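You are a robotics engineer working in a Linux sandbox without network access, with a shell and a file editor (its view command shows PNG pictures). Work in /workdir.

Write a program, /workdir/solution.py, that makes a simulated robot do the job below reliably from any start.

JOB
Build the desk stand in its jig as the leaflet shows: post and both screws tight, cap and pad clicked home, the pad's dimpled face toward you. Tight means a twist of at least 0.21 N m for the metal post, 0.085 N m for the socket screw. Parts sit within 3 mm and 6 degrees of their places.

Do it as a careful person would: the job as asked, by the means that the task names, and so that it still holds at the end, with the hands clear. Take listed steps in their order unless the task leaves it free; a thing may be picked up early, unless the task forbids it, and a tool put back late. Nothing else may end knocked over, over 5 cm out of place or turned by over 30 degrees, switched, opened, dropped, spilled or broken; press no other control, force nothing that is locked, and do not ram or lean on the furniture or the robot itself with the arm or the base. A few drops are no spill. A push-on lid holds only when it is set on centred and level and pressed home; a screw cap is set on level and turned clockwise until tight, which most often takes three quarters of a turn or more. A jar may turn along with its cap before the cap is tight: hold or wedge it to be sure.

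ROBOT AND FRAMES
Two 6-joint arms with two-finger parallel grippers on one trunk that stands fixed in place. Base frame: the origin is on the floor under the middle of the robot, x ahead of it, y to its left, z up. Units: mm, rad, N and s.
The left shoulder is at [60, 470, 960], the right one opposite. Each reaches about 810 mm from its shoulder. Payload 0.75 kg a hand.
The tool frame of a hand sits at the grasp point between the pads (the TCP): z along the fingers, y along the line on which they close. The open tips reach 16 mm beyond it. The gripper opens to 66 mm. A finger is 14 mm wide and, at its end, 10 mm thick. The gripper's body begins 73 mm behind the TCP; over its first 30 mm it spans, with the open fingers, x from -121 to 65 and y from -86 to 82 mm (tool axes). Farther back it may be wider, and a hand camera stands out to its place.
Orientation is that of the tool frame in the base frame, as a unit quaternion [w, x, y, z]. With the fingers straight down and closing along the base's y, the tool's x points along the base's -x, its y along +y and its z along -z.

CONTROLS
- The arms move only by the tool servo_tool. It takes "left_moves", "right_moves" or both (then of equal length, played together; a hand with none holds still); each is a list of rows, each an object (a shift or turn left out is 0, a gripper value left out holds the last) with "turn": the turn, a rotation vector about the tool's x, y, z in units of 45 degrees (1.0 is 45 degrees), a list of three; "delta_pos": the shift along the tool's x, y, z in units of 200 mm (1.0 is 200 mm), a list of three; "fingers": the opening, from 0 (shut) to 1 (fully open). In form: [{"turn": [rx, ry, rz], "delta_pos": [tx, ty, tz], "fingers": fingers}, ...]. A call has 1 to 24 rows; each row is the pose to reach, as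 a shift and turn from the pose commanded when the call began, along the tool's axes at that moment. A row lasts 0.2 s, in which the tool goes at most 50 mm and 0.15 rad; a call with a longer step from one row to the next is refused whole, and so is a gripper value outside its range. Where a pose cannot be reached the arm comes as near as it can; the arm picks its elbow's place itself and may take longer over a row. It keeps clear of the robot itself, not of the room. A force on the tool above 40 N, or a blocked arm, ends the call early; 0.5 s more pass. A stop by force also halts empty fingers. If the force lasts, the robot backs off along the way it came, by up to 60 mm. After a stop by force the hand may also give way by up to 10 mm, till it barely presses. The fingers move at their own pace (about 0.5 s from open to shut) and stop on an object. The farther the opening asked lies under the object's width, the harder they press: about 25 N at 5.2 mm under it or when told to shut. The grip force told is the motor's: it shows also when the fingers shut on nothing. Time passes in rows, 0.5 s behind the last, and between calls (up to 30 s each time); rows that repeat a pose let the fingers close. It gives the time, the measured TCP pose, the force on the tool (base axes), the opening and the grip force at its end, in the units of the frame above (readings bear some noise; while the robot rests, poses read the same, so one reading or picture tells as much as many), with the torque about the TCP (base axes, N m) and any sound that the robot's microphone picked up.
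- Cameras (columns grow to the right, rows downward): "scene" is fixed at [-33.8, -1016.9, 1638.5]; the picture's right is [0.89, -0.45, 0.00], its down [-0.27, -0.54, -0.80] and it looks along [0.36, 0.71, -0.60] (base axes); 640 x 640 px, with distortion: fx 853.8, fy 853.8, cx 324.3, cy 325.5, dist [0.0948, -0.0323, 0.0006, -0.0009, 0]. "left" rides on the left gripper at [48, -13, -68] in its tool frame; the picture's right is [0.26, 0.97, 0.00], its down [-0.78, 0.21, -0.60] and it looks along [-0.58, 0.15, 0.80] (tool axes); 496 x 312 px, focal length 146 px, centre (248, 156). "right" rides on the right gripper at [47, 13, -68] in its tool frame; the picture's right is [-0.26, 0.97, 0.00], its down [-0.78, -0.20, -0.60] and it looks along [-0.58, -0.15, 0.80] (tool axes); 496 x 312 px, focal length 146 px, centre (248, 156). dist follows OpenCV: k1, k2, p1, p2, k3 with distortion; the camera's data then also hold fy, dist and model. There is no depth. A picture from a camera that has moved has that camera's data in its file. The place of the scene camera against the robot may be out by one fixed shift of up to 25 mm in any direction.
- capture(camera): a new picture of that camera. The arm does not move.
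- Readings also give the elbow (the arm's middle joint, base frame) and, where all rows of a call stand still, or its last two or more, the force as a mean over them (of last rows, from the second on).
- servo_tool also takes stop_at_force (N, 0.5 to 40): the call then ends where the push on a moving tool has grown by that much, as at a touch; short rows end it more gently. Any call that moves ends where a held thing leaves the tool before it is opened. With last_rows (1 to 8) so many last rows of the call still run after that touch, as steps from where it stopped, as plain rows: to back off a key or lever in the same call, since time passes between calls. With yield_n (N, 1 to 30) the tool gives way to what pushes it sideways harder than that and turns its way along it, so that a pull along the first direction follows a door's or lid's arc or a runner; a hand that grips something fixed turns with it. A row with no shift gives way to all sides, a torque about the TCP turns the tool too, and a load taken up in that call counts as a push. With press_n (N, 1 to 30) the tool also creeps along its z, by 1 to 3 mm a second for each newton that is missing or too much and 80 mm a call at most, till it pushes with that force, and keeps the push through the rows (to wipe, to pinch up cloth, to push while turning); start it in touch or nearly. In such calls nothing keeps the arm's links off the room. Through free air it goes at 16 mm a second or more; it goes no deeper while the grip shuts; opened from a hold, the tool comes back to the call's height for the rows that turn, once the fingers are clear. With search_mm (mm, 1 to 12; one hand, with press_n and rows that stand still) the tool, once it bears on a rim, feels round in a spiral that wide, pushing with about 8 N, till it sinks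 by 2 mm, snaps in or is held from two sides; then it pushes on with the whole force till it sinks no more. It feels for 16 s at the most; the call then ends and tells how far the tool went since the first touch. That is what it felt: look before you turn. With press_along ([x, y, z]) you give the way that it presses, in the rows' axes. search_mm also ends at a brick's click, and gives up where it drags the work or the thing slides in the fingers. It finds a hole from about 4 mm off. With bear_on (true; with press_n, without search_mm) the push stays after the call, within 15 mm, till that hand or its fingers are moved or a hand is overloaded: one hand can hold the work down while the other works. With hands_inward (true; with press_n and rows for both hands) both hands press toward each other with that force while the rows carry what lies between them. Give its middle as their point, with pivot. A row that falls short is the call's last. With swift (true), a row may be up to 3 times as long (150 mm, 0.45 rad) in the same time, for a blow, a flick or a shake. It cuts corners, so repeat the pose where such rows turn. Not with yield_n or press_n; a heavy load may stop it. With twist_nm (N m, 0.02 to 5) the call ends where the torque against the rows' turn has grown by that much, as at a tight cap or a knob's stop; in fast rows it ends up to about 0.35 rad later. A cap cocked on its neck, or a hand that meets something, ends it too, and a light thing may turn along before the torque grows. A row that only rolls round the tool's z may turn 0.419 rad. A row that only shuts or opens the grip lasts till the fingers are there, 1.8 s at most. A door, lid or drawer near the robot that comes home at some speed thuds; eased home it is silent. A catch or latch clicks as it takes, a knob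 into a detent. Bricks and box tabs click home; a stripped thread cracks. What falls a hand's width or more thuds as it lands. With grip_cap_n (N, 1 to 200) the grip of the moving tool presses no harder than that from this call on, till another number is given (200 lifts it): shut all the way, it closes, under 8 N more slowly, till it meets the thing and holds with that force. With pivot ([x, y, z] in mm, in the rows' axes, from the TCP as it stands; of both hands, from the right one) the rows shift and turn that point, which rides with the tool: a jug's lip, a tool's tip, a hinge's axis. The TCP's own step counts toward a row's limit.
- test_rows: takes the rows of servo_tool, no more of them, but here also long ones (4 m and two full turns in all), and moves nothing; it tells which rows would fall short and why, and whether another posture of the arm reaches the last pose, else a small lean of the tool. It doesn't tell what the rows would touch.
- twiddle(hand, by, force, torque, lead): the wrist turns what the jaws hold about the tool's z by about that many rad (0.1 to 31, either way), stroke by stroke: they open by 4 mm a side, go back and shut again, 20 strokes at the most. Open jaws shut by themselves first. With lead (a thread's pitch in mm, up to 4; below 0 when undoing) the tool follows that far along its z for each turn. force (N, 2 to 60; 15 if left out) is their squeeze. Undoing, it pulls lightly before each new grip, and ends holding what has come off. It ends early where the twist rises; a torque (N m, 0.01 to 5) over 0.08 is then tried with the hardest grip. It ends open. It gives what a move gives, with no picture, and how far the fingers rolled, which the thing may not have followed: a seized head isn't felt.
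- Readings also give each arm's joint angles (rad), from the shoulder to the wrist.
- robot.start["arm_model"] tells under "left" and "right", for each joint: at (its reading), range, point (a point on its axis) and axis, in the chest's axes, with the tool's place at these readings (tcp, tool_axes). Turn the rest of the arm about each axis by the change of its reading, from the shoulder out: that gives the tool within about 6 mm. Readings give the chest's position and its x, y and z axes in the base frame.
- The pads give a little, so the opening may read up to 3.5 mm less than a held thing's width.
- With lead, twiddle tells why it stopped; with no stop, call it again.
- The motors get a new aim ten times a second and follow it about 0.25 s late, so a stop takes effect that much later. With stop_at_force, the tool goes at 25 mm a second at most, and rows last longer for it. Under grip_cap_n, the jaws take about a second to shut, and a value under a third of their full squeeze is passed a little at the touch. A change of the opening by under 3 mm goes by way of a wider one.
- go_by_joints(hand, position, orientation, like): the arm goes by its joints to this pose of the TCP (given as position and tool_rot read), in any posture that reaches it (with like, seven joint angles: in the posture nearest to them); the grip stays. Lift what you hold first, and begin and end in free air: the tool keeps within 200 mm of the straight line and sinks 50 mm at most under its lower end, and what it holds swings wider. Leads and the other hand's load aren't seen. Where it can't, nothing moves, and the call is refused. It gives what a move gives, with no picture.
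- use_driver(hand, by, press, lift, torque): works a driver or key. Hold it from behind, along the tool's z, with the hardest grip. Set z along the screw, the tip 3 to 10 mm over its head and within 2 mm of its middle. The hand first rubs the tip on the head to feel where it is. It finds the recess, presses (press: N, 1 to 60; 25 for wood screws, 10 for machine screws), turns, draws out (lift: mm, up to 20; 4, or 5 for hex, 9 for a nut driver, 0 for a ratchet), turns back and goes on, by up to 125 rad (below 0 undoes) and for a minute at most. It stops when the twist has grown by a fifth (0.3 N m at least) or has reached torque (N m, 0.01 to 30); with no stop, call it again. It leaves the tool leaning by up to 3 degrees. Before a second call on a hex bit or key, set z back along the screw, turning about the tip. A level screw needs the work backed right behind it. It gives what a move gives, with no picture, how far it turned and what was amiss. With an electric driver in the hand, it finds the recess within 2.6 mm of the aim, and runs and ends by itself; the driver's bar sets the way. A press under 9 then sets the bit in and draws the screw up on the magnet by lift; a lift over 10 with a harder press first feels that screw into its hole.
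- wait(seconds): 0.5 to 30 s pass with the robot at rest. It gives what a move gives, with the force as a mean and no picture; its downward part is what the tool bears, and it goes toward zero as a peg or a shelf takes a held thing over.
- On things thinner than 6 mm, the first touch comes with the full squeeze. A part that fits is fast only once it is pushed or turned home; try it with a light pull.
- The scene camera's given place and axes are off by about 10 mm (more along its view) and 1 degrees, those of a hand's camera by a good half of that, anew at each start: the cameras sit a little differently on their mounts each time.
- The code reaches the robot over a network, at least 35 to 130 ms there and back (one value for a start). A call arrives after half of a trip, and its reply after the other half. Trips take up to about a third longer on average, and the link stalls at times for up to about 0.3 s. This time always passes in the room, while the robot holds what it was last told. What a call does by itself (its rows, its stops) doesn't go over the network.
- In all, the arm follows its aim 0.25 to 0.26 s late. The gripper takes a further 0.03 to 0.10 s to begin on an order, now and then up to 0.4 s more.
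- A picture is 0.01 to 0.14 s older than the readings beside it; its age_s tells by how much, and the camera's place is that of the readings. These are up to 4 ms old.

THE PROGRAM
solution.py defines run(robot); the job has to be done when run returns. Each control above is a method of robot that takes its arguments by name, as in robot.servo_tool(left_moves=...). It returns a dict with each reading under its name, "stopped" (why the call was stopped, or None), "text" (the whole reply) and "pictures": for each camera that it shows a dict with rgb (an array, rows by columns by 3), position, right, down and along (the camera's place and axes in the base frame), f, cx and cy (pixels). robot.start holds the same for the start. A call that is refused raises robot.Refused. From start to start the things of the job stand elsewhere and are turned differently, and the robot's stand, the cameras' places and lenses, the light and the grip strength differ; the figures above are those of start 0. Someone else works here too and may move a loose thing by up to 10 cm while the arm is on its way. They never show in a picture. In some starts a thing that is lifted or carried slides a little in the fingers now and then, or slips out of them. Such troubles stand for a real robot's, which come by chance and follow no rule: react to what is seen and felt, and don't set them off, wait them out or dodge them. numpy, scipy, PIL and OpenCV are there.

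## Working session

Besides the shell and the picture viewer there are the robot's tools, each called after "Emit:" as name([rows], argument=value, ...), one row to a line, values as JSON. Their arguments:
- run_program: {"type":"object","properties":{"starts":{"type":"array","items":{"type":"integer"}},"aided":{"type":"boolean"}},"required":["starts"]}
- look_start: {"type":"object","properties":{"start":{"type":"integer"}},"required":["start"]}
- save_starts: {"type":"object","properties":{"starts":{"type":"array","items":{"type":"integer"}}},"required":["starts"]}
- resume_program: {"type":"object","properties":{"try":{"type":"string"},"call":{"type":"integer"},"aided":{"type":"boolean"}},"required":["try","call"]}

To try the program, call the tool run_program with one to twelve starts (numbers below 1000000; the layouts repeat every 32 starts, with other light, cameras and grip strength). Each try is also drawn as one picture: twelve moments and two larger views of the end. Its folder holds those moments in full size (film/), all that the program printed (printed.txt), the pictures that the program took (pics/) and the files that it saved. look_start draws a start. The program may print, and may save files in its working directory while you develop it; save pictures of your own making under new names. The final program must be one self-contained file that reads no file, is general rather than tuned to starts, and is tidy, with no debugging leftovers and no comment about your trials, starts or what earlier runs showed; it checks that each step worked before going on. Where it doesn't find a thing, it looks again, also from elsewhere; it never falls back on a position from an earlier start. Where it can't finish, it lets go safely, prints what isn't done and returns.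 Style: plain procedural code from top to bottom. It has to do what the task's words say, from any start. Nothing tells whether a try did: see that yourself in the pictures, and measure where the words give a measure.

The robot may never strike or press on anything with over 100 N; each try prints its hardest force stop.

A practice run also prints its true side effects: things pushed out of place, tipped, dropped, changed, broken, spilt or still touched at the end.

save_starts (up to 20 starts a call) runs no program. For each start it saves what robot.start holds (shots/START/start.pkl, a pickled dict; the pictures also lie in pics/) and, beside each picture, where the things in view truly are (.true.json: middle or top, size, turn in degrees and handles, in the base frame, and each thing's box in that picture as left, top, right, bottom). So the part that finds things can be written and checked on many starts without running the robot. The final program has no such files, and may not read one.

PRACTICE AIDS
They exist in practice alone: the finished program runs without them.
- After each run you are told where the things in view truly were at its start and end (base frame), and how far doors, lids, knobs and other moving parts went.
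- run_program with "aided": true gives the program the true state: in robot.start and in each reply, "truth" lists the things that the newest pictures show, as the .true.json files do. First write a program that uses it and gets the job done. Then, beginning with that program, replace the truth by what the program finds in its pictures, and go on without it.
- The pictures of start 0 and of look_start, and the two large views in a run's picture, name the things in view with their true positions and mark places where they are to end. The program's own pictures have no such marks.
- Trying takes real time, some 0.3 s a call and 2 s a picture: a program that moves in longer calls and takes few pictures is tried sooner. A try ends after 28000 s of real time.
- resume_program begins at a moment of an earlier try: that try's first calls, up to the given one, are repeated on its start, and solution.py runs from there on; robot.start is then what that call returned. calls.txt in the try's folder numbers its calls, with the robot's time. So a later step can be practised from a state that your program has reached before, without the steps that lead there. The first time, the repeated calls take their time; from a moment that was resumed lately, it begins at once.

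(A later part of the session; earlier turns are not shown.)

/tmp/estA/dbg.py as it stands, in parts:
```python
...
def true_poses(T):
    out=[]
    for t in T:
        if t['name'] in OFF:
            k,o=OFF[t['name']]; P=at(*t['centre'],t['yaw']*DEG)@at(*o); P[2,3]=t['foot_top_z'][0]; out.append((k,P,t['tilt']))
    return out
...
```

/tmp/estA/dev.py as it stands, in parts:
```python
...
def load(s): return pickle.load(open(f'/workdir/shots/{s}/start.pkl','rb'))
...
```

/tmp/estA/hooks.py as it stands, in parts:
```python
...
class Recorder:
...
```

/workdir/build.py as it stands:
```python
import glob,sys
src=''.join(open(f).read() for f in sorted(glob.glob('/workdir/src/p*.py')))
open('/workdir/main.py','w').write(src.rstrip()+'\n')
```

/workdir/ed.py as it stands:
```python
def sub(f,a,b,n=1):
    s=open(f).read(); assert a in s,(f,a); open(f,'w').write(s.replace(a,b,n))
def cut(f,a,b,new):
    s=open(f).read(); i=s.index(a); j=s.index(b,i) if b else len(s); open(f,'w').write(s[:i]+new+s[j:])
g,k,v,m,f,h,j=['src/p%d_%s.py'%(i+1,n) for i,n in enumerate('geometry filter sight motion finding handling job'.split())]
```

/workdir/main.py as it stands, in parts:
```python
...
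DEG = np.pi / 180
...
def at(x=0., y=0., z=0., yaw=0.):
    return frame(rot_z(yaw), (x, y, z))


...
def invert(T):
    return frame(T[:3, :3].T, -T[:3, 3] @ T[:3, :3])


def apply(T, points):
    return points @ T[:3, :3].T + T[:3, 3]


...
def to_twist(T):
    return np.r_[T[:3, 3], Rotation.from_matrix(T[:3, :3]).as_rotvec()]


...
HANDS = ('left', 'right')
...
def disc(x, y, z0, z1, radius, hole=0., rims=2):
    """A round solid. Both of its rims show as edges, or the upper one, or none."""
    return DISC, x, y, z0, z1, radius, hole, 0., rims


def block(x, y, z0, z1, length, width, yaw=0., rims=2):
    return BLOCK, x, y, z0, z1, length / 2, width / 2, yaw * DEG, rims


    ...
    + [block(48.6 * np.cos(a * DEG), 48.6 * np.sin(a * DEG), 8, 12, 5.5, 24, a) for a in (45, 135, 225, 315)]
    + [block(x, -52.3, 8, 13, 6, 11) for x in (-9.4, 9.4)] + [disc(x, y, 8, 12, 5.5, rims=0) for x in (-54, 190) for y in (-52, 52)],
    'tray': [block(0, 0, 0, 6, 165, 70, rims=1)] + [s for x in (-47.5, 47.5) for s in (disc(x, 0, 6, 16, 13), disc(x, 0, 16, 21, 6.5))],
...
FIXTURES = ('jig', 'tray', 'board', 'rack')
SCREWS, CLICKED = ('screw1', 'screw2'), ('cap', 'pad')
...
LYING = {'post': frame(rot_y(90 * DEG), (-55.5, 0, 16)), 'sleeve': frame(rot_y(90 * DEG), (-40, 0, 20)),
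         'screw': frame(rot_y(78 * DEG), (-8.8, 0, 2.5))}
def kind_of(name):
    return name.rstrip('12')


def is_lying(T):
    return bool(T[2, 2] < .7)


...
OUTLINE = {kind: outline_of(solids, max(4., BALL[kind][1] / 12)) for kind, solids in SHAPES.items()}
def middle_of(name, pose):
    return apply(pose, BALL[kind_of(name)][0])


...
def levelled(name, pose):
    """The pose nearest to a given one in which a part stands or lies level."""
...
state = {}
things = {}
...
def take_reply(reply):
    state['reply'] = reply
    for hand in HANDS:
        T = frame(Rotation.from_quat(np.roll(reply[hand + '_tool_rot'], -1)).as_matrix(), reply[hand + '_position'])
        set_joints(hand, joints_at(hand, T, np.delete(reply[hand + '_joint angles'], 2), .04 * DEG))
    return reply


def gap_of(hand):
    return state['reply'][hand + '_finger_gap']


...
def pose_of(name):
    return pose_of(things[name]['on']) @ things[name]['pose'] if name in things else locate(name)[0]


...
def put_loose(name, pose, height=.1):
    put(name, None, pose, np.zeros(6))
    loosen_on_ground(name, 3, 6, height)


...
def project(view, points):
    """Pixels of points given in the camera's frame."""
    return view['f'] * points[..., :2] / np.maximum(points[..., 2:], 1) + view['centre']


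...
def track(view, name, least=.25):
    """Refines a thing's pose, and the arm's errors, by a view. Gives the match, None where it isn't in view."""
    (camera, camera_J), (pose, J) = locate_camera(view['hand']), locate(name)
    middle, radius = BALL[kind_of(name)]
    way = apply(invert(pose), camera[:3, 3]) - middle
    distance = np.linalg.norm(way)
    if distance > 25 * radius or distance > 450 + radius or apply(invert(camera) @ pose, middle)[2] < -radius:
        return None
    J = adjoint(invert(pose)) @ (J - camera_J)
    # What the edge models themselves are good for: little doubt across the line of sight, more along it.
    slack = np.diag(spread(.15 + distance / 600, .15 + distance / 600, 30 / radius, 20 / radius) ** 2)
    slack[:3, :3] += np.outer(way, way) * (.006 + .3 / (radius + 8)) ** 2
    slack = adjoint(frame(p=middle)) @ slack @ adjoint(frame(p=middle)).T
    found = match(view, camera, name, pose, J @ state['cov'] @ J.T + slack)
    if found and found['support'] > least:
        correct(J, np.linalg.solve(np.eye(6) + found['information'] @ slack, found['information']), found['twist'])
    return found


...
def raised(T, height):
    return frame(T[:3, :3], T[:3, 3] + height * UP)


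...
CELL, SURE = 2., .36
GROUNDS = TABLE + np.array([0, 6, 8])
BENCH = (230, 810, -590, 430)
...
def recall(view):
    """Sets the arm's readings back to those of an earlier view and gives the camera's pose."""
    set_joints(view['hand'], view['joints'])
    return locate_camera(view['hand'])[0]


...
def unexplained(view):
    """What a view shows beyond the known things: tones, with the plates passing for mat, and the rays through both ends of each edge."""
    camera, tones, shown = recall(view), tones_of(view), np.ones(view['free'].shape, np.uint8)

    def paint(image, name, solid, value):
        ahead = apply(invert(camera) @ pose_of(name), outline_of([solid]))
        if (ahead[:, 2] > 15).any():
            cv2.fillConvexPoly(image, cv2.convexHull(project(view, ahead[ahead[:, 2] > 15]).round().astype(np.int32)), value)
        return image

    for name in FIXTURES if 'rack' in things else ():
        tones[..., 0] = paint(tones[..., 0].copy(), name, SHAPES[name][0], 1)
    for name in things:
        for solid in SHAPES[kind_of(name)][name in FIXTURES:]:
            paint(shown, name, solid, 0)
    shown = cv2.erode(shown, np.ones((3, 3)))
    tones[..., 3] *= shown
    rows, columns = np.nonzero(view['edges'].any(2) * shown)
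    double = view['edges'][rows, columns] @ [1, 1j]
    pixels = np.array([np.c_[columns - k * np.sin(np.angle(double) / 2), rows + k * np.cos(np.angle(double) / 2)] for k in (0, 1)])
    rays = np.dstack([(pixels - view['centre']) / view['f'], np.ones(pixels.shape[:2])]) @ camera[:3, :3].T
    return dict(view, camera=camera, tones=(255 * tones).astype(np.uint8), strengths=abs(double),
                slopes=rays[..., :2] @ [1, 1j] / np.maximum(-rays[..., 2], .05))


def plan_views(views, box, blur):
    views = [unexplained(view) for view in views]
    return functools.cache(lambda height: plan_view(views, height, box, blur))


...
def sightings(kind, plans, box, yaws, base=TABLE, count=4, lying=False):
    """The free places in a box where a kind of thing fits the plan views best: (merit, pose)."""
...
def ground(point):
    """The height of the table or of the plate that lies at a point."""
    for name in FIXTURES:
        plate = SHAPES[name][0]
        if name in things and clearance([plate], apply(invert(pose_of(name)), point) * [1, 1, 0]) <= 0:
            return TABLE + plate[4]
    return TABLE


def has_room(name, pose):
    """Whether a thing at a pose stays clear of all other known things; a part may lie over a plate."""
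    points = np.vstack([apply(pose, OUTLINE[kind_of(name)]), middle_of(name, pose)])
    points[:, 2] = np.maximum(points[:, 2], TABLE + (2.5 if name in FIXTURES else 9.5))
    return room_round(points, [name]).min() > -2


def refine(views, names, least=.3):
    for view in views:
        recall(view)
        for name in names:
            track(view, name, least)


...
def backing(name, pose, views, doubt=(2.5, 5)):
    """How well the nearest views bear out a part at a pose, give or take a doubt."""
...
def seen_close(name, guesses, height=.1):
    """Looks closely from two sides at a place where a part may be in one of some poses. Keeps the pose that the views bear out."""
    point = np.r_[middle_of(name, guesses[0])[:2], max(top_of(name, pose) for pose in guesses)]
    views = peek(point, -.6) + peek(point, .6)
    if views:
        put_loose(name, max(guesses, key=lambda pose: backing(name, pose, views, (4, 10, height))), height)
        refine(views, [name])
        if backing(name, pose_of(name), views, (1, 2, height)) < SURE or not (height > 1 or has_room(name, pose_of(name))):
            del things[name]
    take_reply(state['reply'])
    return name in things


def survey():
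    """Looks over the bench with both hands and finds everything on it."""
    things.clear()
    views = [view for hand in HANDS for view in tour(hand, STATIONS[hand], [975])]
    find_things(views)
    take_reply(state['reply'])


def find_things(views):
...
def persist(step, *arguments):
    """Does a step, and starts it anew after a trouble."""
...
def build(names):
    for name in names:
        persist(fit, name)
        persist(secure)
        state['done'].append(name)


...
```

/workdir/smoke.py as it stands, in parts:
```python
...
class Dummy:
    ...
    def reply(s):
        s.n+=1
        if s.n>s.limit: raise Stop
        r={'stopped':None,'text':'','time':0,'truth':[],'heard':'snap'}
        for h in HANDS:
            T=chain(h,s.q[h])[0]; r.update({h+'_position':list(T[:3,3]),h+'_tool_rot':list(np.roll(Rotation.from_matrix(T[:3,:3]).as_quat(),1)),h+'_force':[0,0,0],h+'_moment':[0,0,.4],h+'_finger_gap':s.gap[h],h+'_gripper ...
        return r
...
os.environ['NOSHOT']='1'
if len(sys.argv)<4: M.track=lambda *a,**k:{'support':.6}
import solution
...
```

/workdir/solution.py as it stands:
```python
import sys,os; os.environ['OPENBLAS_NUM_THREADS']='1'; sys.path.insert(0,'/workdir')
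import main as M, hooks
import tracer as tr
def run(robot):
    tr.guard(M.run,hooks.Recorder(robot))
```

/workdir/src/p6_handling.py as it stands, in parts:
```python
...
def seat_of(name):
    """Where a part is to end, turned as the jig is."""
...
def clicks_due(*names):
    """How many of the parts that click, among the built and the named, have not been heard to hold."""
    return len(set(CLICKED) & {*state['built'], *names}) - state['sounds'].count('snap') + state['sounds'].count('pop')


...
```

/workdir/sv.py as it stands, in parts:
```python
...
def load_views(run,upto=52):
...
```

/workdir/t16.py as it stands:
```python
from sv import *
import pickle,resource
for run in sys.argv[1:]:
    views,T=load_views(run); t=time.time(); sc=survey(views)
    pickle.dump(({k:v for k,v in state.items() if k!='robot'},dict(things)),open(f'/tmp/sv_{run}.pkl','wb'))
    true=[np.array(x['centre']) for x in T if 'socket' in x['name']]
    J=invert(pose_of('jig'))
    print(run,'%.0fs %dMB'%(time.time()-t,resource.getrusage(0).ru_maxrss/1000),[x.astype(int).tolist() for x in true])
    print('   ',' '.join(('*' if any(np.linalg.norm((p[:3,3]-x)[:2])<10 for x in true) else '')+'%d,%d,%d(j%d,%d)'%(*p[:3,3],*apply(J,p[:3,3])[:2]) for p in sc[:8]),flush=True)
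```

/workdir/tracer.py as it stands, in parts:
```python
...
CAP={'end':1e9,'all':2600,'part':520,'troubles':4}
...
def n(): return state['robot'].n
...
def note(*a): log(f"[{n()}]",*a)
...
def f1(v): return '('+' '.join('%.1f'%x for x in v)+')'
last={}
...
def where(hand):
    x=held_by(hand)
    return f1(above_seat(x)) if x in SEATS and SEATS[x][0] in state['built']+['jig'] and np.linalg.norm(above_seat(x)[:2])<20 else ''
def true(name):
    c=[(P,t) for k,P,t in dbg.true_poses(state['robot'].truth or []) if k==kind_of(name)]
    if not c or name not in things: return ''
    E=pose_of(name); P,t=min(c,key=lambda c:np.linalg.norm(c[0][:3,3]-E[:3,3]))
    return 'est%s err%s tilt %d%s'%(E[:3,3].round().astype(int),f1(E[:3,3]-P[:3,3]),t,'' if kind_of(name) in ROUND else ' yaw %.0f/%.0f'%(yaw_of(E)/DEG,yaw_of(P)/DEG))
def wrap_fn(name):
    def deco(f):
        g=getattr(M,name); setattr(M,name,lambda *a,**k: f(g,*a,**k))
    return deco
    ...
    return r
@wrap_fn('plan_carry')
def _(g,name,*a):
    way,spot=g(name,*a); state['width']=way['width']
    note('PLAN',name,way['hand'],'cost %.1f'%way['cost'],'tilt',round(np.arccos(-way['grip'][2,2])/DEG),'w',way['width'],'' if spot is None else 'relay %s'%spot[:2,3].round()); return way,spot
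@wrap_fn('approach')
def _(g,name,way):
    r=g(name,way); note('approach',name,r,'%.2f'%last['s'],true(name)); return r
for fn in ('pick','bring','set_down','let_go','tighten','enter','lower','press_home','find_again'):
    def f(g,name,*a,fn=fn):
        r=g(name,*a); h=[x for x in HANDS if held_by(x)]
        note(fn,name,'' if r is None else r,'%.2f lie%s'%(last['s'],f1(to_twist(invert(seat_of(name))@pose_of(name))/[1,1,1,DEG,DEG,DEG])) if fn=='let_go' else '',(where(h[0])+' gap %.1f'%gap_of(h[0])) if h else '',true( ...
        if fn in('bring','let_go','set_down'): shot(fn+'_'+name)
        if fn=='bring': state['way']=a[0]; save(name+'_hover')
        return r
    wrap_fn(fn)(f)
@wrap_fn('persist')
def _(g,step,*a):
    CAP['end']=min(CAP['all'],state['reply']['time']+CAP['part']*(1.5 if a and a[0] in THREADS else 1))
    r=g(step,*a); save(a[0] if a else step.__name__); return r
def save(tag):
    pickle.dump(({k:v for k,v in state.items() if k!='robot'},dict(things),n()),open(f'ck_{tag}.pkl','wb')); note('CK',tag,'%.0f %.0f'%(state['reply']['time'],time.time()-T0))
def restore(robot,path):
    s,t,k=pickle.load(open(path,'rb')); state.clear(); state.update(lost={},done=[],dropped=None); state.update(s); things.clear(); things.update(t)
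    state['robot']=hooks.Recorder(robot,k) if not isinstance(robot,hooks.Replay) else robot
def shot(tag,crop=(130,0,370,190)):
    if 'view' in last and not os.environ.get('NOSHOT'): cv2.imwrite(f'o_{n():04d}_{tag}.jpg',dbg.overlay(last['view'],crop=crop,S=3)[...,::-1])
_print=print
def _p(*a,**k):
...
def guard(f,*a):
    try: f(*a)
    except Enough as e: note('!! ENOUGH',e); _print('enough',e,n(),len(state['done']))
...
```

```bash
cd /workdir && cat > /tmp/e4.py <<'E'
import sys; sys.path.insert(0,'/workdir')
from ed import *
sub(f,"< SURE or not (height > 1 or has_room(name, pose_of(name))):","< SURE or name in SCREWS and height < 1 and not has_room(name, pose_of(name)):")
sub(v,"""    slack[:3, :3] += np.outer(way, way) * (.006 + .3 / (radius + 8)) ** 2
""","""    slack[:3, :3] += np.outer(way, way) * ((.006 + .3 / (radius + 8)) * (3 if things[name]['on'] in HANDS else 1)) ** 2
""")
t='tracer.py'
cut(t,"@wrap_fn('plan_carry')","@wrap_fn('approach')","""@wrap_fn('plan_carry')
def _(g,name,*a):
    way=g(name,*a); state['width']=way['width']; spot=way['spot']
    note('PLAN',name,way['hand'],'cost %.1f'%way['cost'],'tilt',round(np.arccos(-way['grip'][2,2])/DEG),'w',way['width'],'LYING'*is_lying(pose_of(name)),'' if spot is None else 'relay %s%s'%(spot[:2,3].round(),' lying'*is_lying(spot))); return way
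@wrap_fn('backing')
def _(g,name,pose,views,*a):
    r=g(name,pose,views,*a)
    if 'bk' in last: last['bk'].append(r)
    return r
@wrap_fn('seen_close')
def _(g,name,guesses,*a):
    last['bk']=[]; r=g(name,guesses,*a); note('seen_close',name,r,guesses[0][:3,3].round(),' '.join('%.0f'%(100*x) for x in last.pop('bk')),'LYING'*(r and is_lying(pose_of(name))),true(name)); shot('close_'+name); return r
@wrap_fn('shows_seated')
def _(g,name,*a):
    r=g(name,*a); note('shows_seated',name,r,'%.2f lie%s'%(last['s'],f1(to_twist(invert(seat_of(name))@pose_of(name))/[1,1,1,DEG,DEG,DEG])),true(name)); shot('seated_'+name); return r
@wrap_fn('pin')
def _(g,name,spot,base,*a):
    w=where(things[name]['on']) if things[name]['on'] in HANDS else ''
    g(name,spot,base,*a)
    if base[:3]=='cup' and w: note('touch',w,where(things[name]['on']))
@wrap_fn('feed')
def _(g,hand):
    g(hand); note('feed',where(hand))
@wrap_fn('grasp')
def _(g,name,way):
    state['width']=way['width']; g(name,way); note('grasp',name,way['hand'],'gap',gap_of(way['hand']),'F',state['reply'][way['hand']+'_gripper_force'])
""")
sub(t,"""'%.2f lie%s'%(last['s'],f1(to_twist(invert(seat_of(name))@pose_of(name))/[1,1,1,DEG,DEG,DEG])) if fn=='let_go' else '',(where""","(where")
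sub(t,"if fn in('bring','let_go','set_down')","if fn in('bring','set_down','pick')")
sub(t,"'lower','press_home','find_again')","'lower','press_home','find_again','centre')")
sub(t,"""    r=g(step,*a); save(a[0] if a else step.__name__); return r""","""    if step is M.secure and M.clicks_due()<=0: return
    r=g(step,*a); save(a[0] if a else step.__name__+(state['built'][-1] if step is M.secure else '')); return r""")
sub(t,"state.update(lost={},done=[],dropped=None); state.update(s)","state.update(lost={},done=[],dropped=None); state.update(s)")
sub('t16.py',"sc=survey(views)","sc=[]; lp=M.likely_poses; M.likely_poses=lambda n,*a:(lambda r:(sc.extend(r) if n=='screw1' else 0,r)[1])(lp(n,*a)); find_things(views); M.likely_poses=lp")
sub('t16.py',"    print('   ',","    print('   ',' '.join('%s%.0f'%(n[:3],min([np.linalg.norm((P-pose_of(n))[:2,3]) for k,P,_ in dbg.true_poses(T) if k==kind_of(n)]+[99])) for n in things))\n    print('   ',")
E
python /tmp/e4.py; python build.py; sleep 100; cat /tmp/estB/out.txt
```

```text
part n | theta sight up right horiz z  (mean | sd | worst lateral) first pecks; later pecks rms lateral
weight 18 [42.2 -0.4  0.6  0.0  0.2  0.8] [ 1.2  0.5  0.7  1.0  0.8] 3.3 3 3.3
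dome    9 [34.5 -0.6  0.7 -0.1  0.3  0.9] [ 1.1  0.6  0.9  0.9  0.7] 3.2 4 0.8
post    9 [43.5  0.7 -0.5 -0.3  0.2 -0.8] [ 1.0  0.7  0.3  0.7  1.0] 1.4 0 
sleeve  9 [41.5  0.8  0.2  0.0  0.8 -0.4] [ 1.5  0.6  0.3  0.6  1.5] 1.8 0 
collar  9 [27.7 -1.2  0.5  0.1 -0.0  1.3] [ 1.2  0.5  0.8  0.7  1.1] 2.0 0 
cap     9 [31.0 -1.5  1.0 -0.3  0.1  1.8] [ 0.9  0.7  0.7  0.6  0.9] 1.6 0 
nylon  12 [62.0 -0.6  0.1  0.2 -0.4  0.4] [ 1.9  0.9  0.7  1.6  1.3] 3.0 6 2.2
arm     8 [35.8 -0.7 -0.3 -0.0 -0.3  0.5] [ 1.2  0.8  0.7  1.0  1.2] 2.4 1 0.2
cup    10 [46.6 -0.4  0.7 -0.3  0.0  0.7] [ 0.9  0.6  0.4  0.5  1.0] 1.1 1 0.7
holder  3 [23.1  0.3 -0.3 -0.1 -0.2 -0.3] [ 0.4  0.6  0.5  0.7  0.3] 1.0 0 
screw   5 [19.9 -0.3  0.3 -0.0  0.2  0.3] [ 0.9  0.7  0.9  0.9  0.8] 1.6 21 1.3
pad     2 [31.4  2.6 -0.7  1.9  0.6 -2.6] [ 0.6  0.3  1.3  0.3  0.8] 3.3 3 4.2
```

```bash
cd /workdir && (python t16.py 039_start0 039_start1 039_start2 039_start3 039_start4 039_start5 > /tmp/o1.txt 2>&1 &  python t16.py 039_start6 039_start7 039_start8 039_start9 039_start10 039_start11 > /tmp/o2.txt 2>&1; wait); cat /tmp/o1.txt /tmp/o2.txt | cut -c1-230
```

```text
039_start0 36s 358MB [[596, 127, 759]]
    jig99 tra99 boa99 rac99 pad4 wei1 nyl2 cup2 wei2 nyl2 cup2 dom1 foo1 sle2 pos2 col2 cap3 arm3 hol2 scr99 scr2
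    498,26,750(j-71,82) *598,128,750(j-174,182) 356,-48,758(j2,-59) 616,-488,750(j441,201) 396,-542,750(j496,-18) 466,-196,758(j150,50) 382,-538,750(j492,-32) 430,-542,750(j496,15)
039_start1 33s 475MB [[524, -226, 759], [266, 40, 759]]
    jig99 tra99 boa99 rac99 pad6 wei2 nyl1 cup2 wei2 nyl2 cup2 dom1 foo1 sle3 pos3 col8 cap8 arm6 hol6 scr2 scr7
    *264,40,750(j-34,-98) *518,-230,750(j232,158) 494,-170,756(j173,133) 302,-188,758(j193,-58) 318,-434,750(j439,-39) 370,-188,758(j192,9) 302,-430,750(j435,-55) 304,64,758(j-58,-58)
039_start2 28s 476MB [[345, 21, 767]]
    jig99 tra99 boa99 rac99 pad5 wei10 nyl10 cup9 wei9 nyl9 cup9 dom10 foo7 sle11 pos10 col2 cap2 arm4 hol3 scr99 scr5
    448,-106,750(j166,85) *344,26,758(j33,-17) 328,-442,750(j500,-39) 348,-102,758(j161,-14) 306,-122,758(j180,-57) 342,-130,758(j189,-21) 294,-476,750(j534,-74) 406,-432,750(j491,38)
039_start3 25s 476MB [[566, 106, 759]]
    jig99 tra99 boa99 rac99 pad1 wei4 nyl4 cup4 wei3 nyl4 cup4 dom5 foo4 sle4 pos5 col2 cap1 arm3 hol1 scr99 scr4
    456,-52,750(j-41,93) *564,110,750(j-202,202) 316,-466,750(j371,-48) 346,-586,750(j491,-19) 334,-456,750(j361,-30) 462,-514,756(j420,96) 412,-544,750(j450,46) 314,-588,750(j493,-51)
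039_start4 24s 476MB [[350, -9, 767]]
    jig99 tra99 boa99 rac99 pad4 wei7 nyl6 cup7 wei6 nyl7 cup6 dom8 foo7 sle7 pos7 col5 cap4 arm5 hol5 scr6 scr99
    *344,-8,758(j-35,-15) 554,138,750(j-180,195) 374,-540,750(j496,12) 304,-238,758(j193,-56) 348,-540,750(j496,-13) 378,-468,750(j424,16) 396,-536,750(j492,34) 482,100,756(j-143,123)
039_start5 27s 476MB [[607, 134, 759], [499, -246, 759]]
    jig99 tra99 boa99 rac99 pad4 wei4 nyl4 cup4 wei5 nyl4 cup4 dom3 foo4 sle5 pos3 col4 cap3 arm3 hol5 scr5 scr5
    *502,-250,750(j203,134) *612,132,750(j-179,244) 508,-412,756(j365,141) 372,-474,750(j427,5) 392,-486,750(j439,25) 400,-544,750(j497,33) 354,-542,750(j495,-12) 250,-514,750(j467,-116)
039_start6 38s 336MB [[533, -233, 759]]
    jig99 tra99 boa99 rac99 pad12 wei9 nyl10 cup11 wei9 nyl11 cup11 dom8 foo7 sle11 pos10 col8 cap8 arm9 hol10 scr99 scr10
    424,-64,758(j26,6) 538,-224,750(j188,118) 366,-40,758(j2,-51) 360,-20,758(j-18,-57) 402,-476,750(j438,-20) 344,-482,750(j443,-78) 386,-534,750(j496,-37) 454,-232,758(j195,34)
039_start7 38s 387MB [[472, -4, 767], [577, -147, 765]]
    jig99 tra99 boa99 rac99 pad5 wei2 nyl4 cup4 wei3 nyl3 cup4 dom4 foo4 sle1 pos2 col7 cap6 arm6 hol5 scr99 scr99
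    374,-408,750(j364,-35) 362,-46,758(j2,-49) *466,-4,758(j-40,54) 386,-538,750(j494,-23) 566,-442,756(j397,156) 368,-534,750(j490,-41) 352,-562,750(j518,-56) 352,368,750(j-411,-60)
039_start8 28s 387MB [[327, -5, 767]]
    jig99 tra99 boa99 rac99 pad5 wei11 nyl10 cup10 wei9 nyl10 cup9 dom10 foo9 sle11 pos10 col6 cap5 arm5 hol7 scr99 scr6
    446,-54,750(j63,87) *322,-2,758(j10,-35) 300,20,758(j-11,-57) 302,-176,758(j184,-57) 568,-396,750(j406,206) 364,-182,758(j190,4) 348,-346,750(j354,-12) 356,-488,750(j496,-6)
039_start9 23s 406MB [[468, -229, 759], [466, -182, 759]]
    jig99 tra99 boa99 rac99 pad3 wei3 nyl3 cup3 wei2 nyl3 cup3 dom3 foo2 sle2 pos2 col1 cap1 arm1 hol2 scr0 scr2
    *466,-182,750(j137,102) *466,-228,750(j183,101) 558,-450,750(j406,192) 326,-406,750(j361,-38) 352,-542,750(j497,-13) 378,-382,750(j337,13) 378,-540,750(j495,12) 436,-540,750(j495,70)
039_start10 28s 438MB [[321, 28, 759], [446, -190, 767]]
    jig99 tra99 boa99 rac99 pad6 wei9 nyl10 cup9 wei8 nyl9 cup9 dom8 foo7 sle10 pos9 col4 cap4 arm4 hol8 scr6 scr6
    *320,34,750(j-74,-91) *446,-184,758(j144,31) 396,-534,750(j494,-21) 362,-558,750(j518,-55) 370,-536,750(j496,-47) 438,-232,758(j192,23) 416,-558,750(j518,-1) 462,-216,758(j177,47)
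039_start11 26s 451MB [[619, -153, 759]]
    jig99 tra99 boa99 rac99 pad3 wei0 nyl2 cup3 wei1 nyl2 cup3 dom1 foo1 sle1 pos1 col2 cap1 arm1 hol1 scr99 scr99
    336,-202,750(j157,-79) 366,16,758(j-60,-49) 382,-540,750(j495,-34) 532,260,750(j-304,117) 460,-236,758(j191,44) 418,-538,750(j493,1) 432,-534,750(j489,15) 724,-486,750(j442,307)
```

```bash
cd /workdir && for s in 7 11 6; do grep -h "approach screw" runs/039_start$s/trace.txt | head -8 | cut -c1-150; echo; done; python - <<'E'
import json,glob
for s in (6,7,11):
    T=[]
    for f in glob.glob(f'shots/{s}/pics/*.true.json'):
        d=json.load(open(f)); d=d if isinstance(d,list) else d.get('things',d)
        for t in d:
            if 'screw' in t['name'] or 'board' in t['name'] or 'tray' in t['name']: T.append((t['name'],t.get('centre') or t.get('middle')))
    print(s,set((a,tuple(b)) for a,b in T))
E
```

```text
[56] approach screw1 True 0.45 est[473   0 750] err(1.3 3.7 -8.0) tilt 0
[61] approach screw2 False 0.35 est[ 575 -147  753] err(-1.8 0.2 -3.0) tilt 0
[66] approach screw2 False 0.26 est[355 -39 758] err(-117.0 -35.1 0.0) tilt 0
[72] approach screw2 False 0.27 est[459  14 750] err(-12.5 18.3 -8.0) tilt 0
[77] approach screw2 True 0.41 est[468  -4 758] err(-3.5 0.1 -0.0) tilt 0

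[57] approach screw1 True 0.45 est[ 336 -201  750] err(-282.8 -48.0 -0.0) tilt 0
[62] approach screw2 False 0.19 est[362 -39 750] err(-257.5 114.3 0.0) tilt 0
[67] approach screw2 True 0.58 est[ 622 -154  750] err(2.7 -1.5 -0.0) tilt 0
[893] approach screw1 True 0.37 est[ 336 -201  750] err(-282.7 -47.9 -0.0) tilt 0
[1292] approach screw2 True 0.65 est[ 622 -155  750] err(2.9 -2.0 -0.0) tilt 0

[56] approach screw1 True 0.62 est[423 -65 758] err(-109.8 167.7 8.0) tilt 0
[60] approach screw2 True 0.45 est[ 538 -226  750] err(5.5 6.6 -0.0) tilt 0
[64] approach screw1 True 0.54 est[423 -65 758] err(-109.9 167.8 8.0) tilt 0

6 {('socket screw', (533.0, -233.0, 759.0))}
7 {('socket screw', (472.0, -4.0, 767.0))}
11 {('socket screw', (619.0, -153.0, 759.0))}
```

```bash
cd /workdir && cat > t20.py <<'E'
from sv import *
run=sys.argv[1]; pts=eval(sys.argv[2])
views,T=load_views(run); s,t=pickle.load(open(f'/tmp/sv_{run}.pkl','rb')); state.update(s); things.update(t)
for n in SCREWS: things.pop(n)
plans=plan_views(views,BENCH,1.6); ims=[]
for x,y in pts:
    box=(x-40,x+40,y-40,y+40); pl=plan_views(views,box,1.6)
    print((x,y),'ground',ground(np.array([x,y,0.])),{n:apply(invert(pose_of(n)),np.array([x,y,750.])).round()[:2].tolist() for n in FIXTURES},'room',has_room('screw1',at(x,y,750)))
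    for b in GROUNDS: print(b,[(round(float(m),2),p[:2,3].tolist(),round(backing('screw1',p,views),2)) for m,p in sightings('screw',pl,box,[0],b,3)])
    row=[]
    for v in sorted(views,key=lambda v:np.linalg.norm(recall(v)[:3,3]-[x,y,750]))[:12]:
        px=project(v,apply(invert(recall(v)),np.array([x,y,760.]))).astype(int)
        if 25<px[0]<470 and 25<px[1]<287 and v['free'][px[1],px[0]]:
            row.append(np.vstack([cv2.resize(im[px[1]-25:px[1]+25,px[0]-25:px[0]+25],None,fx=4,fy=4,interpolation=cv2.INTER_CUBIC) for im in (v['rgb'],unexplained(v)['tones'][...,[2,0,3]])]))
    row=(row+[0*row[0]]*6)[:6]; ims.append(np.hstack(row))
cv2.imwrite(sys.argv[3],np.vstack(ims)[...,::-1])
E
python t20.py 039_start7 "[(575,-147),(468,-4)]" v/a.png & python t20.py 039_start11 "[(622,-154),(336,-201)]" v/b.png; wait
```

```text
(575, -147) ground 750.0 {'jig': [103.0, 164.0], 'tray': [325.0, 64.0], 'board': [78.0, 30.0], 'rack': [-273.0, 13.0]} room True
750.0 [(0.39, [577.0, -147.0], np.float64(0.26)), (0.23, [603.0, -135.0], np.float64(0.03)), (0.21, [597.0, -175.0], np.float64(0.01))]
756.0 [(0.52, [555.0, -185.0], np.float64(0.17)), (0.32, [537.0, -183.0], np.float64(0.28)), (0.29, [559.0, -139.0], np.float64(0.11))]
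758.0 []
(468, -4) ground 758.0 {'jig': [-40.0, 57.0], 'tray': [182.0, -44.0], 'board': [-67.0, -75.0], 'rack': [-421.0, -87.0]} room True
750.0 [(0.29, [484.0, -40.0], np.float64(0.03)), (0.26, [484.0, 6.0], np.float64(0.12)), (0.22, [480.0, 32.0], np.float64(0.01))]
756.0 []
758.0 [(0.41, [466.0, -4.0], np.float64(0.32)), (0.36, [466.0, 16.0], np.float64(0.26)), (0.31, [442.0, -2.0], np.float64(0.14))]
(622, -154) ground 750.0 {'jig': [110.0, 206.0], 'tray': [340.0, 44.0], 'board': [86.0, 60.0], 'rack': [-275.0, -25.0]} room True
750.0 [(0.44, [620.0, -154.0], np.float64(0.25)), (0.28, [610.0, -118.0], np.float64(0.01)), (0.27, [604.0, -148.0], np.float64(0.12))]
756.0 [(0.28, [584.0, -192.0], np.float64(0.18)), (0.27, [586.0, -160.0], np.float64(0.08)), (0.27, [582.0, -140.0], np.float64(0.08))]
758.0 []
(336, -201) ground 750.0 {'jig': [156.0, -80.0], 'tray': [391.0, -242.0], 'board': [86.0, -229.0], 'rack': [-222.0, -310.0]} room True
750.0 [(0.69, [336.0, -201.0], np.float64(0.37)), (0.25, [340.0, -223.0], np.float64(0.08)), (0.25, [306.0, -169.0], np.float64(0.08))]
756.0 []
758.0 [(0.3, [358.0, -223.0], np.float64(0.15)), (0.26, [356.0, -237.0], np.float64(0.23)), (0.25, [372.0, -221.0], np.float64(0.08))]
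```

View /workdir/v/a.png

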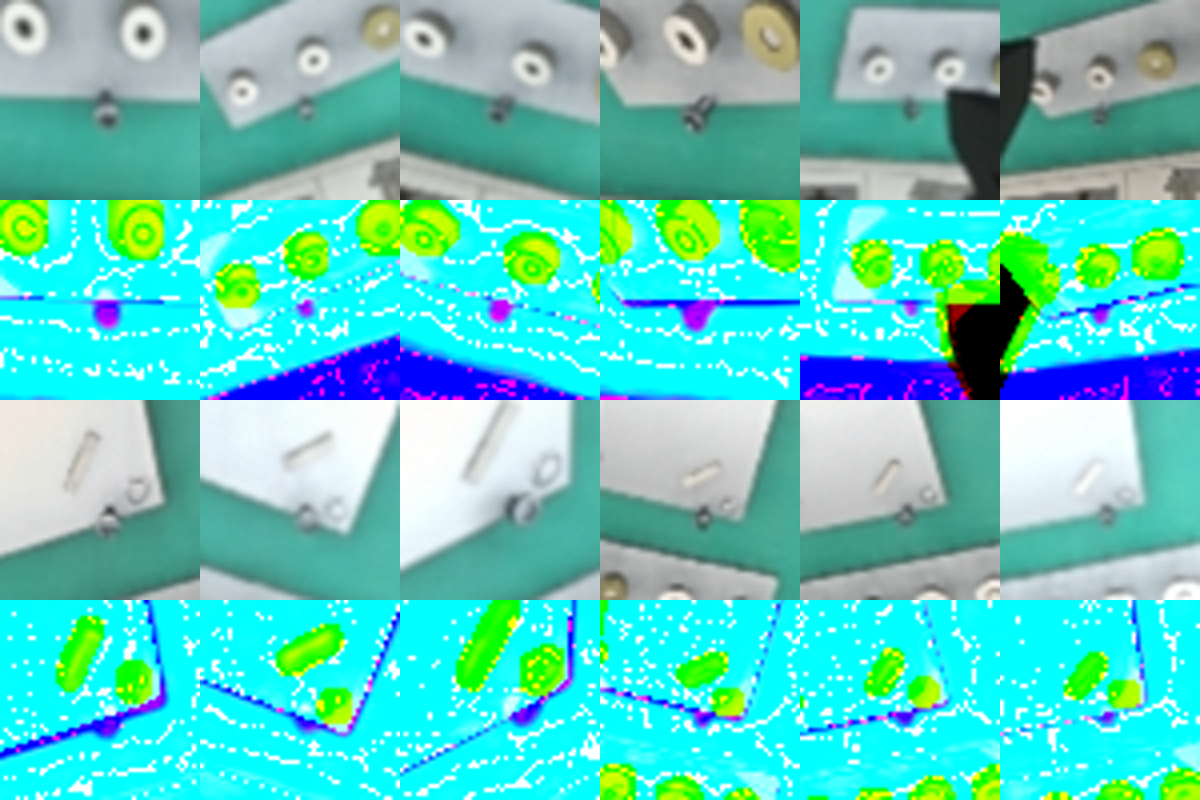

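View /workdir/v/b.png

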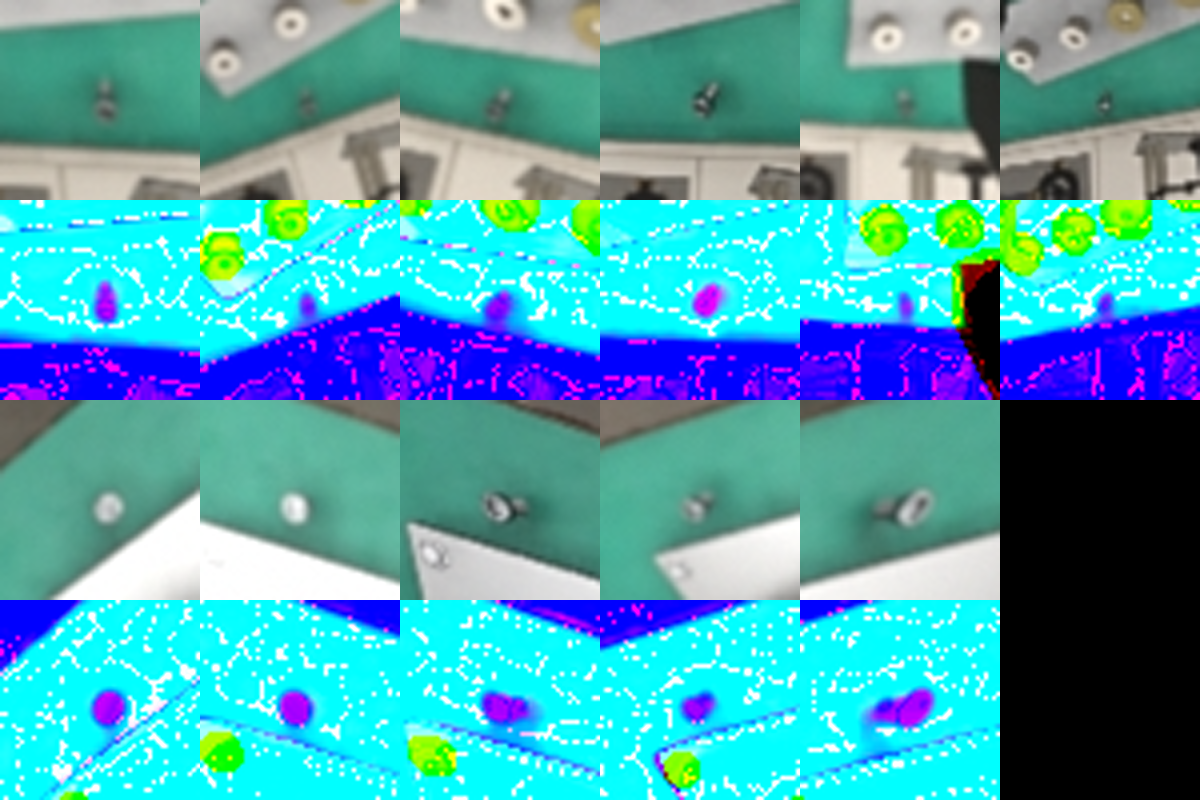

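```bash
cd /workdir && cat > /tmp/e5.py <<'E'
import sys; sys.path.insert(0,'/workdir')
from ed import *
sub(f,"tones=(255 * tones).astype(np.uint8)","tones=(255 * tones.clip(0, 1)).astype(np.uint8)")
sub(f,"point) * [1, 1, 0]) <= 0:","point) * [1, 1, 0]) < 1.5:")
sub(f,"def has_room(",'''def grounded(name, pose):
    """The pose in which a part rests on the ground at its place."""
    pose = levelled(name, pose)
    return raised(pose, ground(middle_of(name, pose)) - apply(pose, OUTLINE[kind_of(name)])[:, 2].min())


def has_room(''')
cut(f,"    if views:\n        put_loose(name, max(","    take_reply(state['reply'])\n    return name in things",'''    if views:
        pose = max(guesses, key=lambda pose: backing(name, pose, views, (4, 10, height)))
        low = abs(grounded(name, pose) - pose)[2, 3] < 9 and height < 1
        put_loose(name, pose, 3 if low else height)
        refine(views, [name])
        if low:
            put_loose(name, grounded(name, pose_of(name)))
            refine(views, [name])
        if backing(name, pose_of(name), views, (1, 2, height)) < SURE or low and not has_room(name, pose_of(name)):
            del things[name]
''')
E
python /tmp/e5.py; python build.py; cat > /tmp/sv.sh <<'E'
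(python t16.py 039_start0 039_start1 039_start2 039_start3 039_start4 039_start5 > /tmp/o1.txt 2>&1 &  python t16.py 039_start6 039_start7 039_start8 039_start9 039_start10 039_start11 > /tmp/o2.txt 2>&1; wait); cat /tmp/o1.txt /tmp/o2.txt | grep -v jig99 | cut -c1-150
E
bash /tmp/sv.sh
```

```text
039_start0 34s 362MB [[596, 127, 759]]
    498,26,750(j-71,82) *598,128,750(j-174,182) 354,-40,758(j-5,-61) 576,-466,756(j419,161) 598,384,750(j-430,181) 466,-198,758(j152,50) 354,18,758(j-
039_start1 40s 476MB [[524, -226, 759], [266, 40, 759]]
    *264,40,750(j-34,-98) *518,-230,750(j232,158) 304,0,758(j5,-58) 302,-188,758(j193,-58) 304,64,758(j-58,-58) 296,426,750(j-420,-70) 430,156,756(j-1
039_start2 35s 477MB [[345, 21, 767]]
    448,-106,750(j166,85) *344,26,758(j33,-17) 304,60,758(j-1,-56) 516,-242,756(j303,151) 304,-130,758(j188,-59) 344,-128,758(j187,-19) 540,-548,750(j
039_start3 32s 477MB [[566, 106, 759]]
    456,-52,750(j-41,93) *564,110,750(j-202,202) 306,-88,758(j-6,-56) 542,-414,756(j321,177) 418,-32,758(j-61,56) 546,340,750(j-432,186) 446,78,756(j-
039_start4 39s 477MB [[350, -9, 767]]
    *344,-8,758(j-35,-15) 554,138,750(j-180,195) 302,-48,758(j3,-57) 304,-242,758(j197,-56) 300,12,758(j-56,-58) 482,100,756(j-143,123) 528,-416,756(j
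039_start5 29s 477MB [[607, 134, 759], [499, -246, 759]]
    *502,-250,750(j203,134) *612,132,750(j-179,244) 506,-412,756(j365,139) 308,-44,758(j-2,-59) 510,-450,756(j403,143) 548,114,756(j-161,180) 554,384,
039_start6 38s 337MB [[533, -233, 759]]
    424,-64,758(j26,6) 538,-224,750(j188,118) 358,-36,758(j-2,-59) 466,-232,758(j195,46) 602,-448,756(j412,179) 594,396,750(j-431,181) 598,-408,756(j3
039_start7 40s 387MB [[472, -4, 767], [577, -147, 765]]
    *466,-2,758(j-42,54) *574,-146,756(j101,163) 566,-442,756(j397,156) 352,18,758(j-61,-59) 466,16,758(j-60,54) 474,-342,756(j297,64) 456,-238,758(j1
039_start8 38s 388MB [[327, -5, 767]]
    446,-54,750(j63,87) *320,-2,758(j10,-37) 300,12,758(j-3,-57) 298,-4,758(j12,-59) 526,-344,756(j354,165) 522,-386,756(j396,160) 434,162,756(j-152,7
039_start9 43s 400MB [[468, -229, 759], [466, -182, 759]]
    *464,-182,750(j137,100) *466,-228,750(j183,101) 304,-40,758(j-4,-59) 304,12,758(j-56,-59) 346,-236,758(j191,-18) 546,388,750(j-431,184) 516,-422,7
039_start10 31s 438MB [[321, 28, 759], [446, -190, 767]]
    *320,34,750(j-74,-91) *446,-184,758(j144,31) 352,-44,758(j4,-60) 352,22,758(j-61,-59) 582,-382,756(j344,165) 580,-422,756(j384,163) 466,-236,758(j
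039_start11 34s 451MB [[619, -153, 759]]
    338,-202,750(j157,-77) 354,-44,758(j0,-61) *622,-154,750(j109,206) 598,386,750(j-430,183) 460,-236,758(j191,44) 606,110,756(j-154,190) 356,-238,75
```

```bash
cd /workdir && python t20.py 039_start11 "[(354,-44),(460,-236)]" v/a.png
```

```text
(354, -44) ground 758.0 {'jig': [-1.0, -62.0], 'tray': [234.0, -226.0], 'board': [-66.0, -186.0], 'rack': [-379.0, -295.0]} room True
750.0 [(0.13, [350.0, -8.0], np.float64(0.09)), (0.08, [348.0, -82.0], np.float64(0.1)), (0.04, [332.0, -36.0], np.float64(0.03))]
756.0 []
758.0 [(0.37, [354.0, -44.0], np.float64(0.35)), (0.25, [354.0, -64.0], np.float64(0.25)), (0.15, [354.0, -28.0], np.float64(0.33))]
(460, -236) ground 758.0 {'jig': [192.0, 44.0], 'tray': [424.0, -117.0], 'board': [141.0, -113.0], 'rack': [-190.0, -185.0]} room True
750.0 [(0.15, [480.0, -214.0], np.float64(0.1)), (0.08, [430.0, -272.0], np.float64(0.07)), (0.07, [422.0, -250.0], np.float64(0.17))]
756.0 []
758.0 [(0.42, [468.0, -200.0], np.float64(0.11)), (0.4, [460.0, -236.0], np.float64(0.2)), (0.26, [472.0, -244.0], np.float64(0.27))]
```

View /workdir/v/a.png

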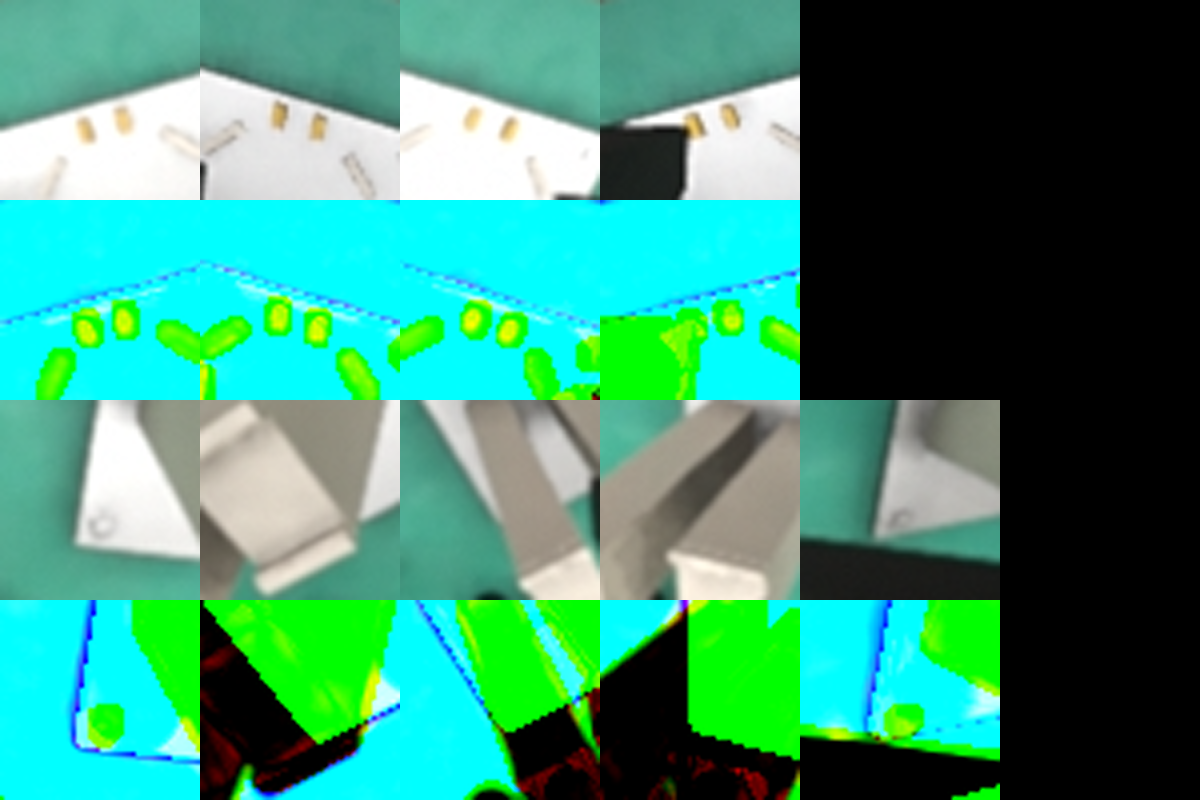

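```bash
cd /workdir && python - <<'E'
from ed import *
sub(g,"""    + [block(x, -52.3, 8, 13, 6, 11) for x in (-9.4, 9.4)] + [disc(x, y, 8, 12, 5.5, rims=0) for x in (-54, 190) for y in (-52, 52)],""",
"""    + [block(x, -52.3, 8, 13, 6, 11) for x in (-9.4, 9.4)] + [block(0, -61, 8, 12, 30, 6, rims=0)]
    + [disc(x, y, 8, 12, 5.5, rims=0) for x in (-54, 190) for y in (-52, 52)],""")
E
python build.py; cat > /tmp/sol_smoke.py <<'E'
import sys,os,pickle; os.environ['OPENBLAS_NUM_THREADS']='1'; sys.path.insert(0,'/workdir')
import main as M, hooks
import tracer as tr
def run(robot):
    s,t=pickle.load(open('/tmp/sv_039_start%s.pkl'%os.environ.get('ST','0'),'rb')); M.state.update(s); M.things.update(t); M.state['robot']=hooks.Recorder(robot,0)
    tr.CAP['troubles']=40
    M.state['reply']['time']=0
    if os.environ.get('LIE'):
        for n in ('post','sleeve','screw1','screw2'):
            P=M.pose_of(n); M.put_loose(n,M.at(*P[:3,3],float(os.environ['LIE']))@M.LYING[M.kind_of(n)])
    def f():
        M.persist(M.clear_jig)
        M.build(M.SEATS)
        M.persist(M.withdraw)
    tr.guard(f)
E
sed -i "s/if len(sys.argv)<4: M.track=lambda \*a,\*\*k:{'support':.6}/if len(sys.argv)<4: M.track=lambda *a,**k:{'support':.6}; M.backing=lambda *a:.6; M.is_pale=lambda *a:True/; s/'heard':'snap'}/'heard':'snap' if M.held_by('left') in CLICKED and M.clicks_due(M.held_by('left'))>0 or M.held_by('right') in CLICKED and M.clicks_due(M.held_by('right'))>0 else 'pop' if s.n==900 else 'snap' if s.n>915 and M.clicks_due()>0 and s.n%40==0 else ''}/" smoke.py
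cp /tmp/sol_smoke.py solution.py; python smoke.py 5000 1500; grep "PLAN\|!!\|CK" /tmp/smoke/trace.txt | cut -c1-100 | paste - - | cut -c1-150
```

```text
[709] Trouble: the screw1 did not come tight
[1152] Trouble: the screw2 did not come tight
 20 s
[0] CK clear_jig 0 0	[0] PLAN foot left cost 3.1 tilt 24 w 15.6  
[21] CK foot_hover 0 1	[34] CK foot 0 1
[34] PLAN weight1 left cost 4.5 tilt 18 w 56  	[54] CK weight1_hover 0 2
[74] CK weight1 0 2	[74] PLAN weight2 left cost 4.2 tilt 18 w 56  
[92] CK weight2_hover 0 3	[112] CK weight2 0 3
[112] PLAN dome left cost 2.7 tilt 24 w 39  	[131] CK dome_hover 0 4
[151] CK dome 0 4	[151] PLAN post left cost 1.7 tilt 24 w 32  
[169] CK post_hover 0 5	[202] CK post 0 6
[202] PLAN sleeve left cost 2.4 tilt 24 w 40  	[222] CK sleeve_hover 0 6
[252] CK sleeve 0 6	[252] PLAN collar right cost 2.4 tilt 6 w 42  
[269] CK collar_hover 0 7	[289] CK collar 0 7
[289] PLAN cap right cost 2.8 tilt 6 w 39.2  	[305] CK cap_hover 0 8
[316] CK cap 0 8	[316] PLAN nylon1 left cost 7.9 tilt 36 w 24  
[333] CK nylon1_hover 0 9	[344] CK nylon1 0 9
[344] PLAN arm right cost 3.4 tilt 12 w 17.5  	[361] CK arm_hover 0 10
[378] CK arm 0 10	[378] PLAN cup1 right cost 6.2 tilt 30 w 22  
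[394] CK cup1_hover 0 11	[405] CK cup1 0 11
[405] PLAN nylon2 right cost 10.0 tilt 36 w 24  	[421] CK nylon2_hover 0 12
[432] CK nylon2 0 12	[437] PLAN screw1 left cost 5.8 tilt 36 w 9.6  
[453] CK screw1_hover 0 13	[709] !! Trouble: the screw1 did not come tight
[748] CK screw1 0 14	[748] PLAN holder right cost 3.2 tilt 24 w 17.5  
[766] CK holder_hover 0 15	[783] CK holder 0 15
[783] PLAN cup2 right cost 4.8 tilt 24 w 22  	[801] CK cup2_hover 0 15
[812] CK cup2 0 15	[817] PLAN screw2 left cost 11.2 tilt 24 w 9.6  relay [410. 120.]
[851] PLAN screw2 right cost 5.5 tilt 36 w 9.6  	[871] CK screw2_hover 0 18
[1152] !! Trouble: the screw2 did not come tight	[1191] CK screw2 0 19
[1191] PLAN pad right cost 1.0 tilt 0 w 8  	[1207] CK pad_hover 0 20
[1221] CK pad 0 20	[1224] CK withdraw 0 20
```

```bash
cd /workdir && sed -i "s/s.n>915 and M.clicks_due()>0 and s.n%40==0/s.n>915 and M.clicks_due()>0 and sys._getframe(7).f_code.co_name in('press_home','sink','_')/" smoke.py; for a in "0 0" "5 2" "9 4"; do set -- $a; ST=$1 LIE=$2 python smoke.py 5000 1500 | grep -v "come tight"; grep "PLAN \(scr\|post\|sleeve\)\|CK secure" /tmp/smoke/trace.txt | cut -c1-100 ; done
```

```text
 56 s
[149] PLAN post left cost 3.3 tilt 66 w 32 LYING relay [410. 330.]
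[177] PLAN post left cost 1.7 tilt 24 w 32  
[227] PLAN sleeve left cost 9.6 tilt 114 w 40 LYING relay [450. 350.] lying
[256] PLAN sleeve left cost 3.4 tilt 66 w 40 LYING relay [410. 330.]
[284] PLAN sleeve left cost 2.4 tilt 24 w 40  
[520] PLAN screw1 left cost 12.2 tilt 96 w 9.6 LYING relay [331. 188.] lying
[551] PLAN screw1 left cost 4.3 tilt 54 w 9.6 LYING relay [335. 180.]
[584] PLAN screw1 left cost 4.7 tilt 36 w 9.6  
[963] PLAN screw2 left cost 12.2 tilt 102 w 9.6 LYING relay [331. 188.] lying
[997] PLAN screw2 left cost 4.3 tilt 54 w 9.6 LYING relay [335. 180.]
[1030] PLAN screw2 right cost 7.6 tilt 36 w 9.6  
 40 s
[144] PLAN post left cost 7.7 tilt 66 w 32 LYING relay [395. 360.]
[173] PLAN post left cost 1.1 tilt 18 w 32  
[223] PLAN sleeve left cost 4.5 tilt 66 w 40 LYING relay [380. 360.]
[253] PLAN sleeve left cost 1.7 tilt 18 w 40  
[521] PLAN screw1 right cost 5.7 tilt 54 w 9.6 LYING relay [ 290. -450.]
[553] PLAN screw1 right cost 1.4 tilt 0 w 9.6  
[925] PLAN screw2 left cost 5.4 tilt 36 w 9.6 LYING relay [305. 180.]
[958] PLAN screw2 right cost 6.0 tilt 36 w 9.6  
[148] Trouble: no grip reaches the post
[148] Trouble: no grip reaches the post
[148] Trouble: no grip reaches the post
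[148] Trouble: no grip reaches the post
 15 sTraceback (most recent call last):
  File "/workdir/tracer.py", line 29, in <lambda>
    g=getattr(M,name); setattr(M,name,lambda *a,**k: f(g,*a,**k))
                                                     ~^^^^^^^^^^
  File "/workdir/tracer.py", line 130, in _
    r=g(step,*a); save(a[0] if a else step.__name__+(state['built'][-1] if step is M.secure else '')); return r
  File "/workdir/main.py", line 2039, in persist
    raise RuntimeError('gave up')
RuntimeError: gave up
```

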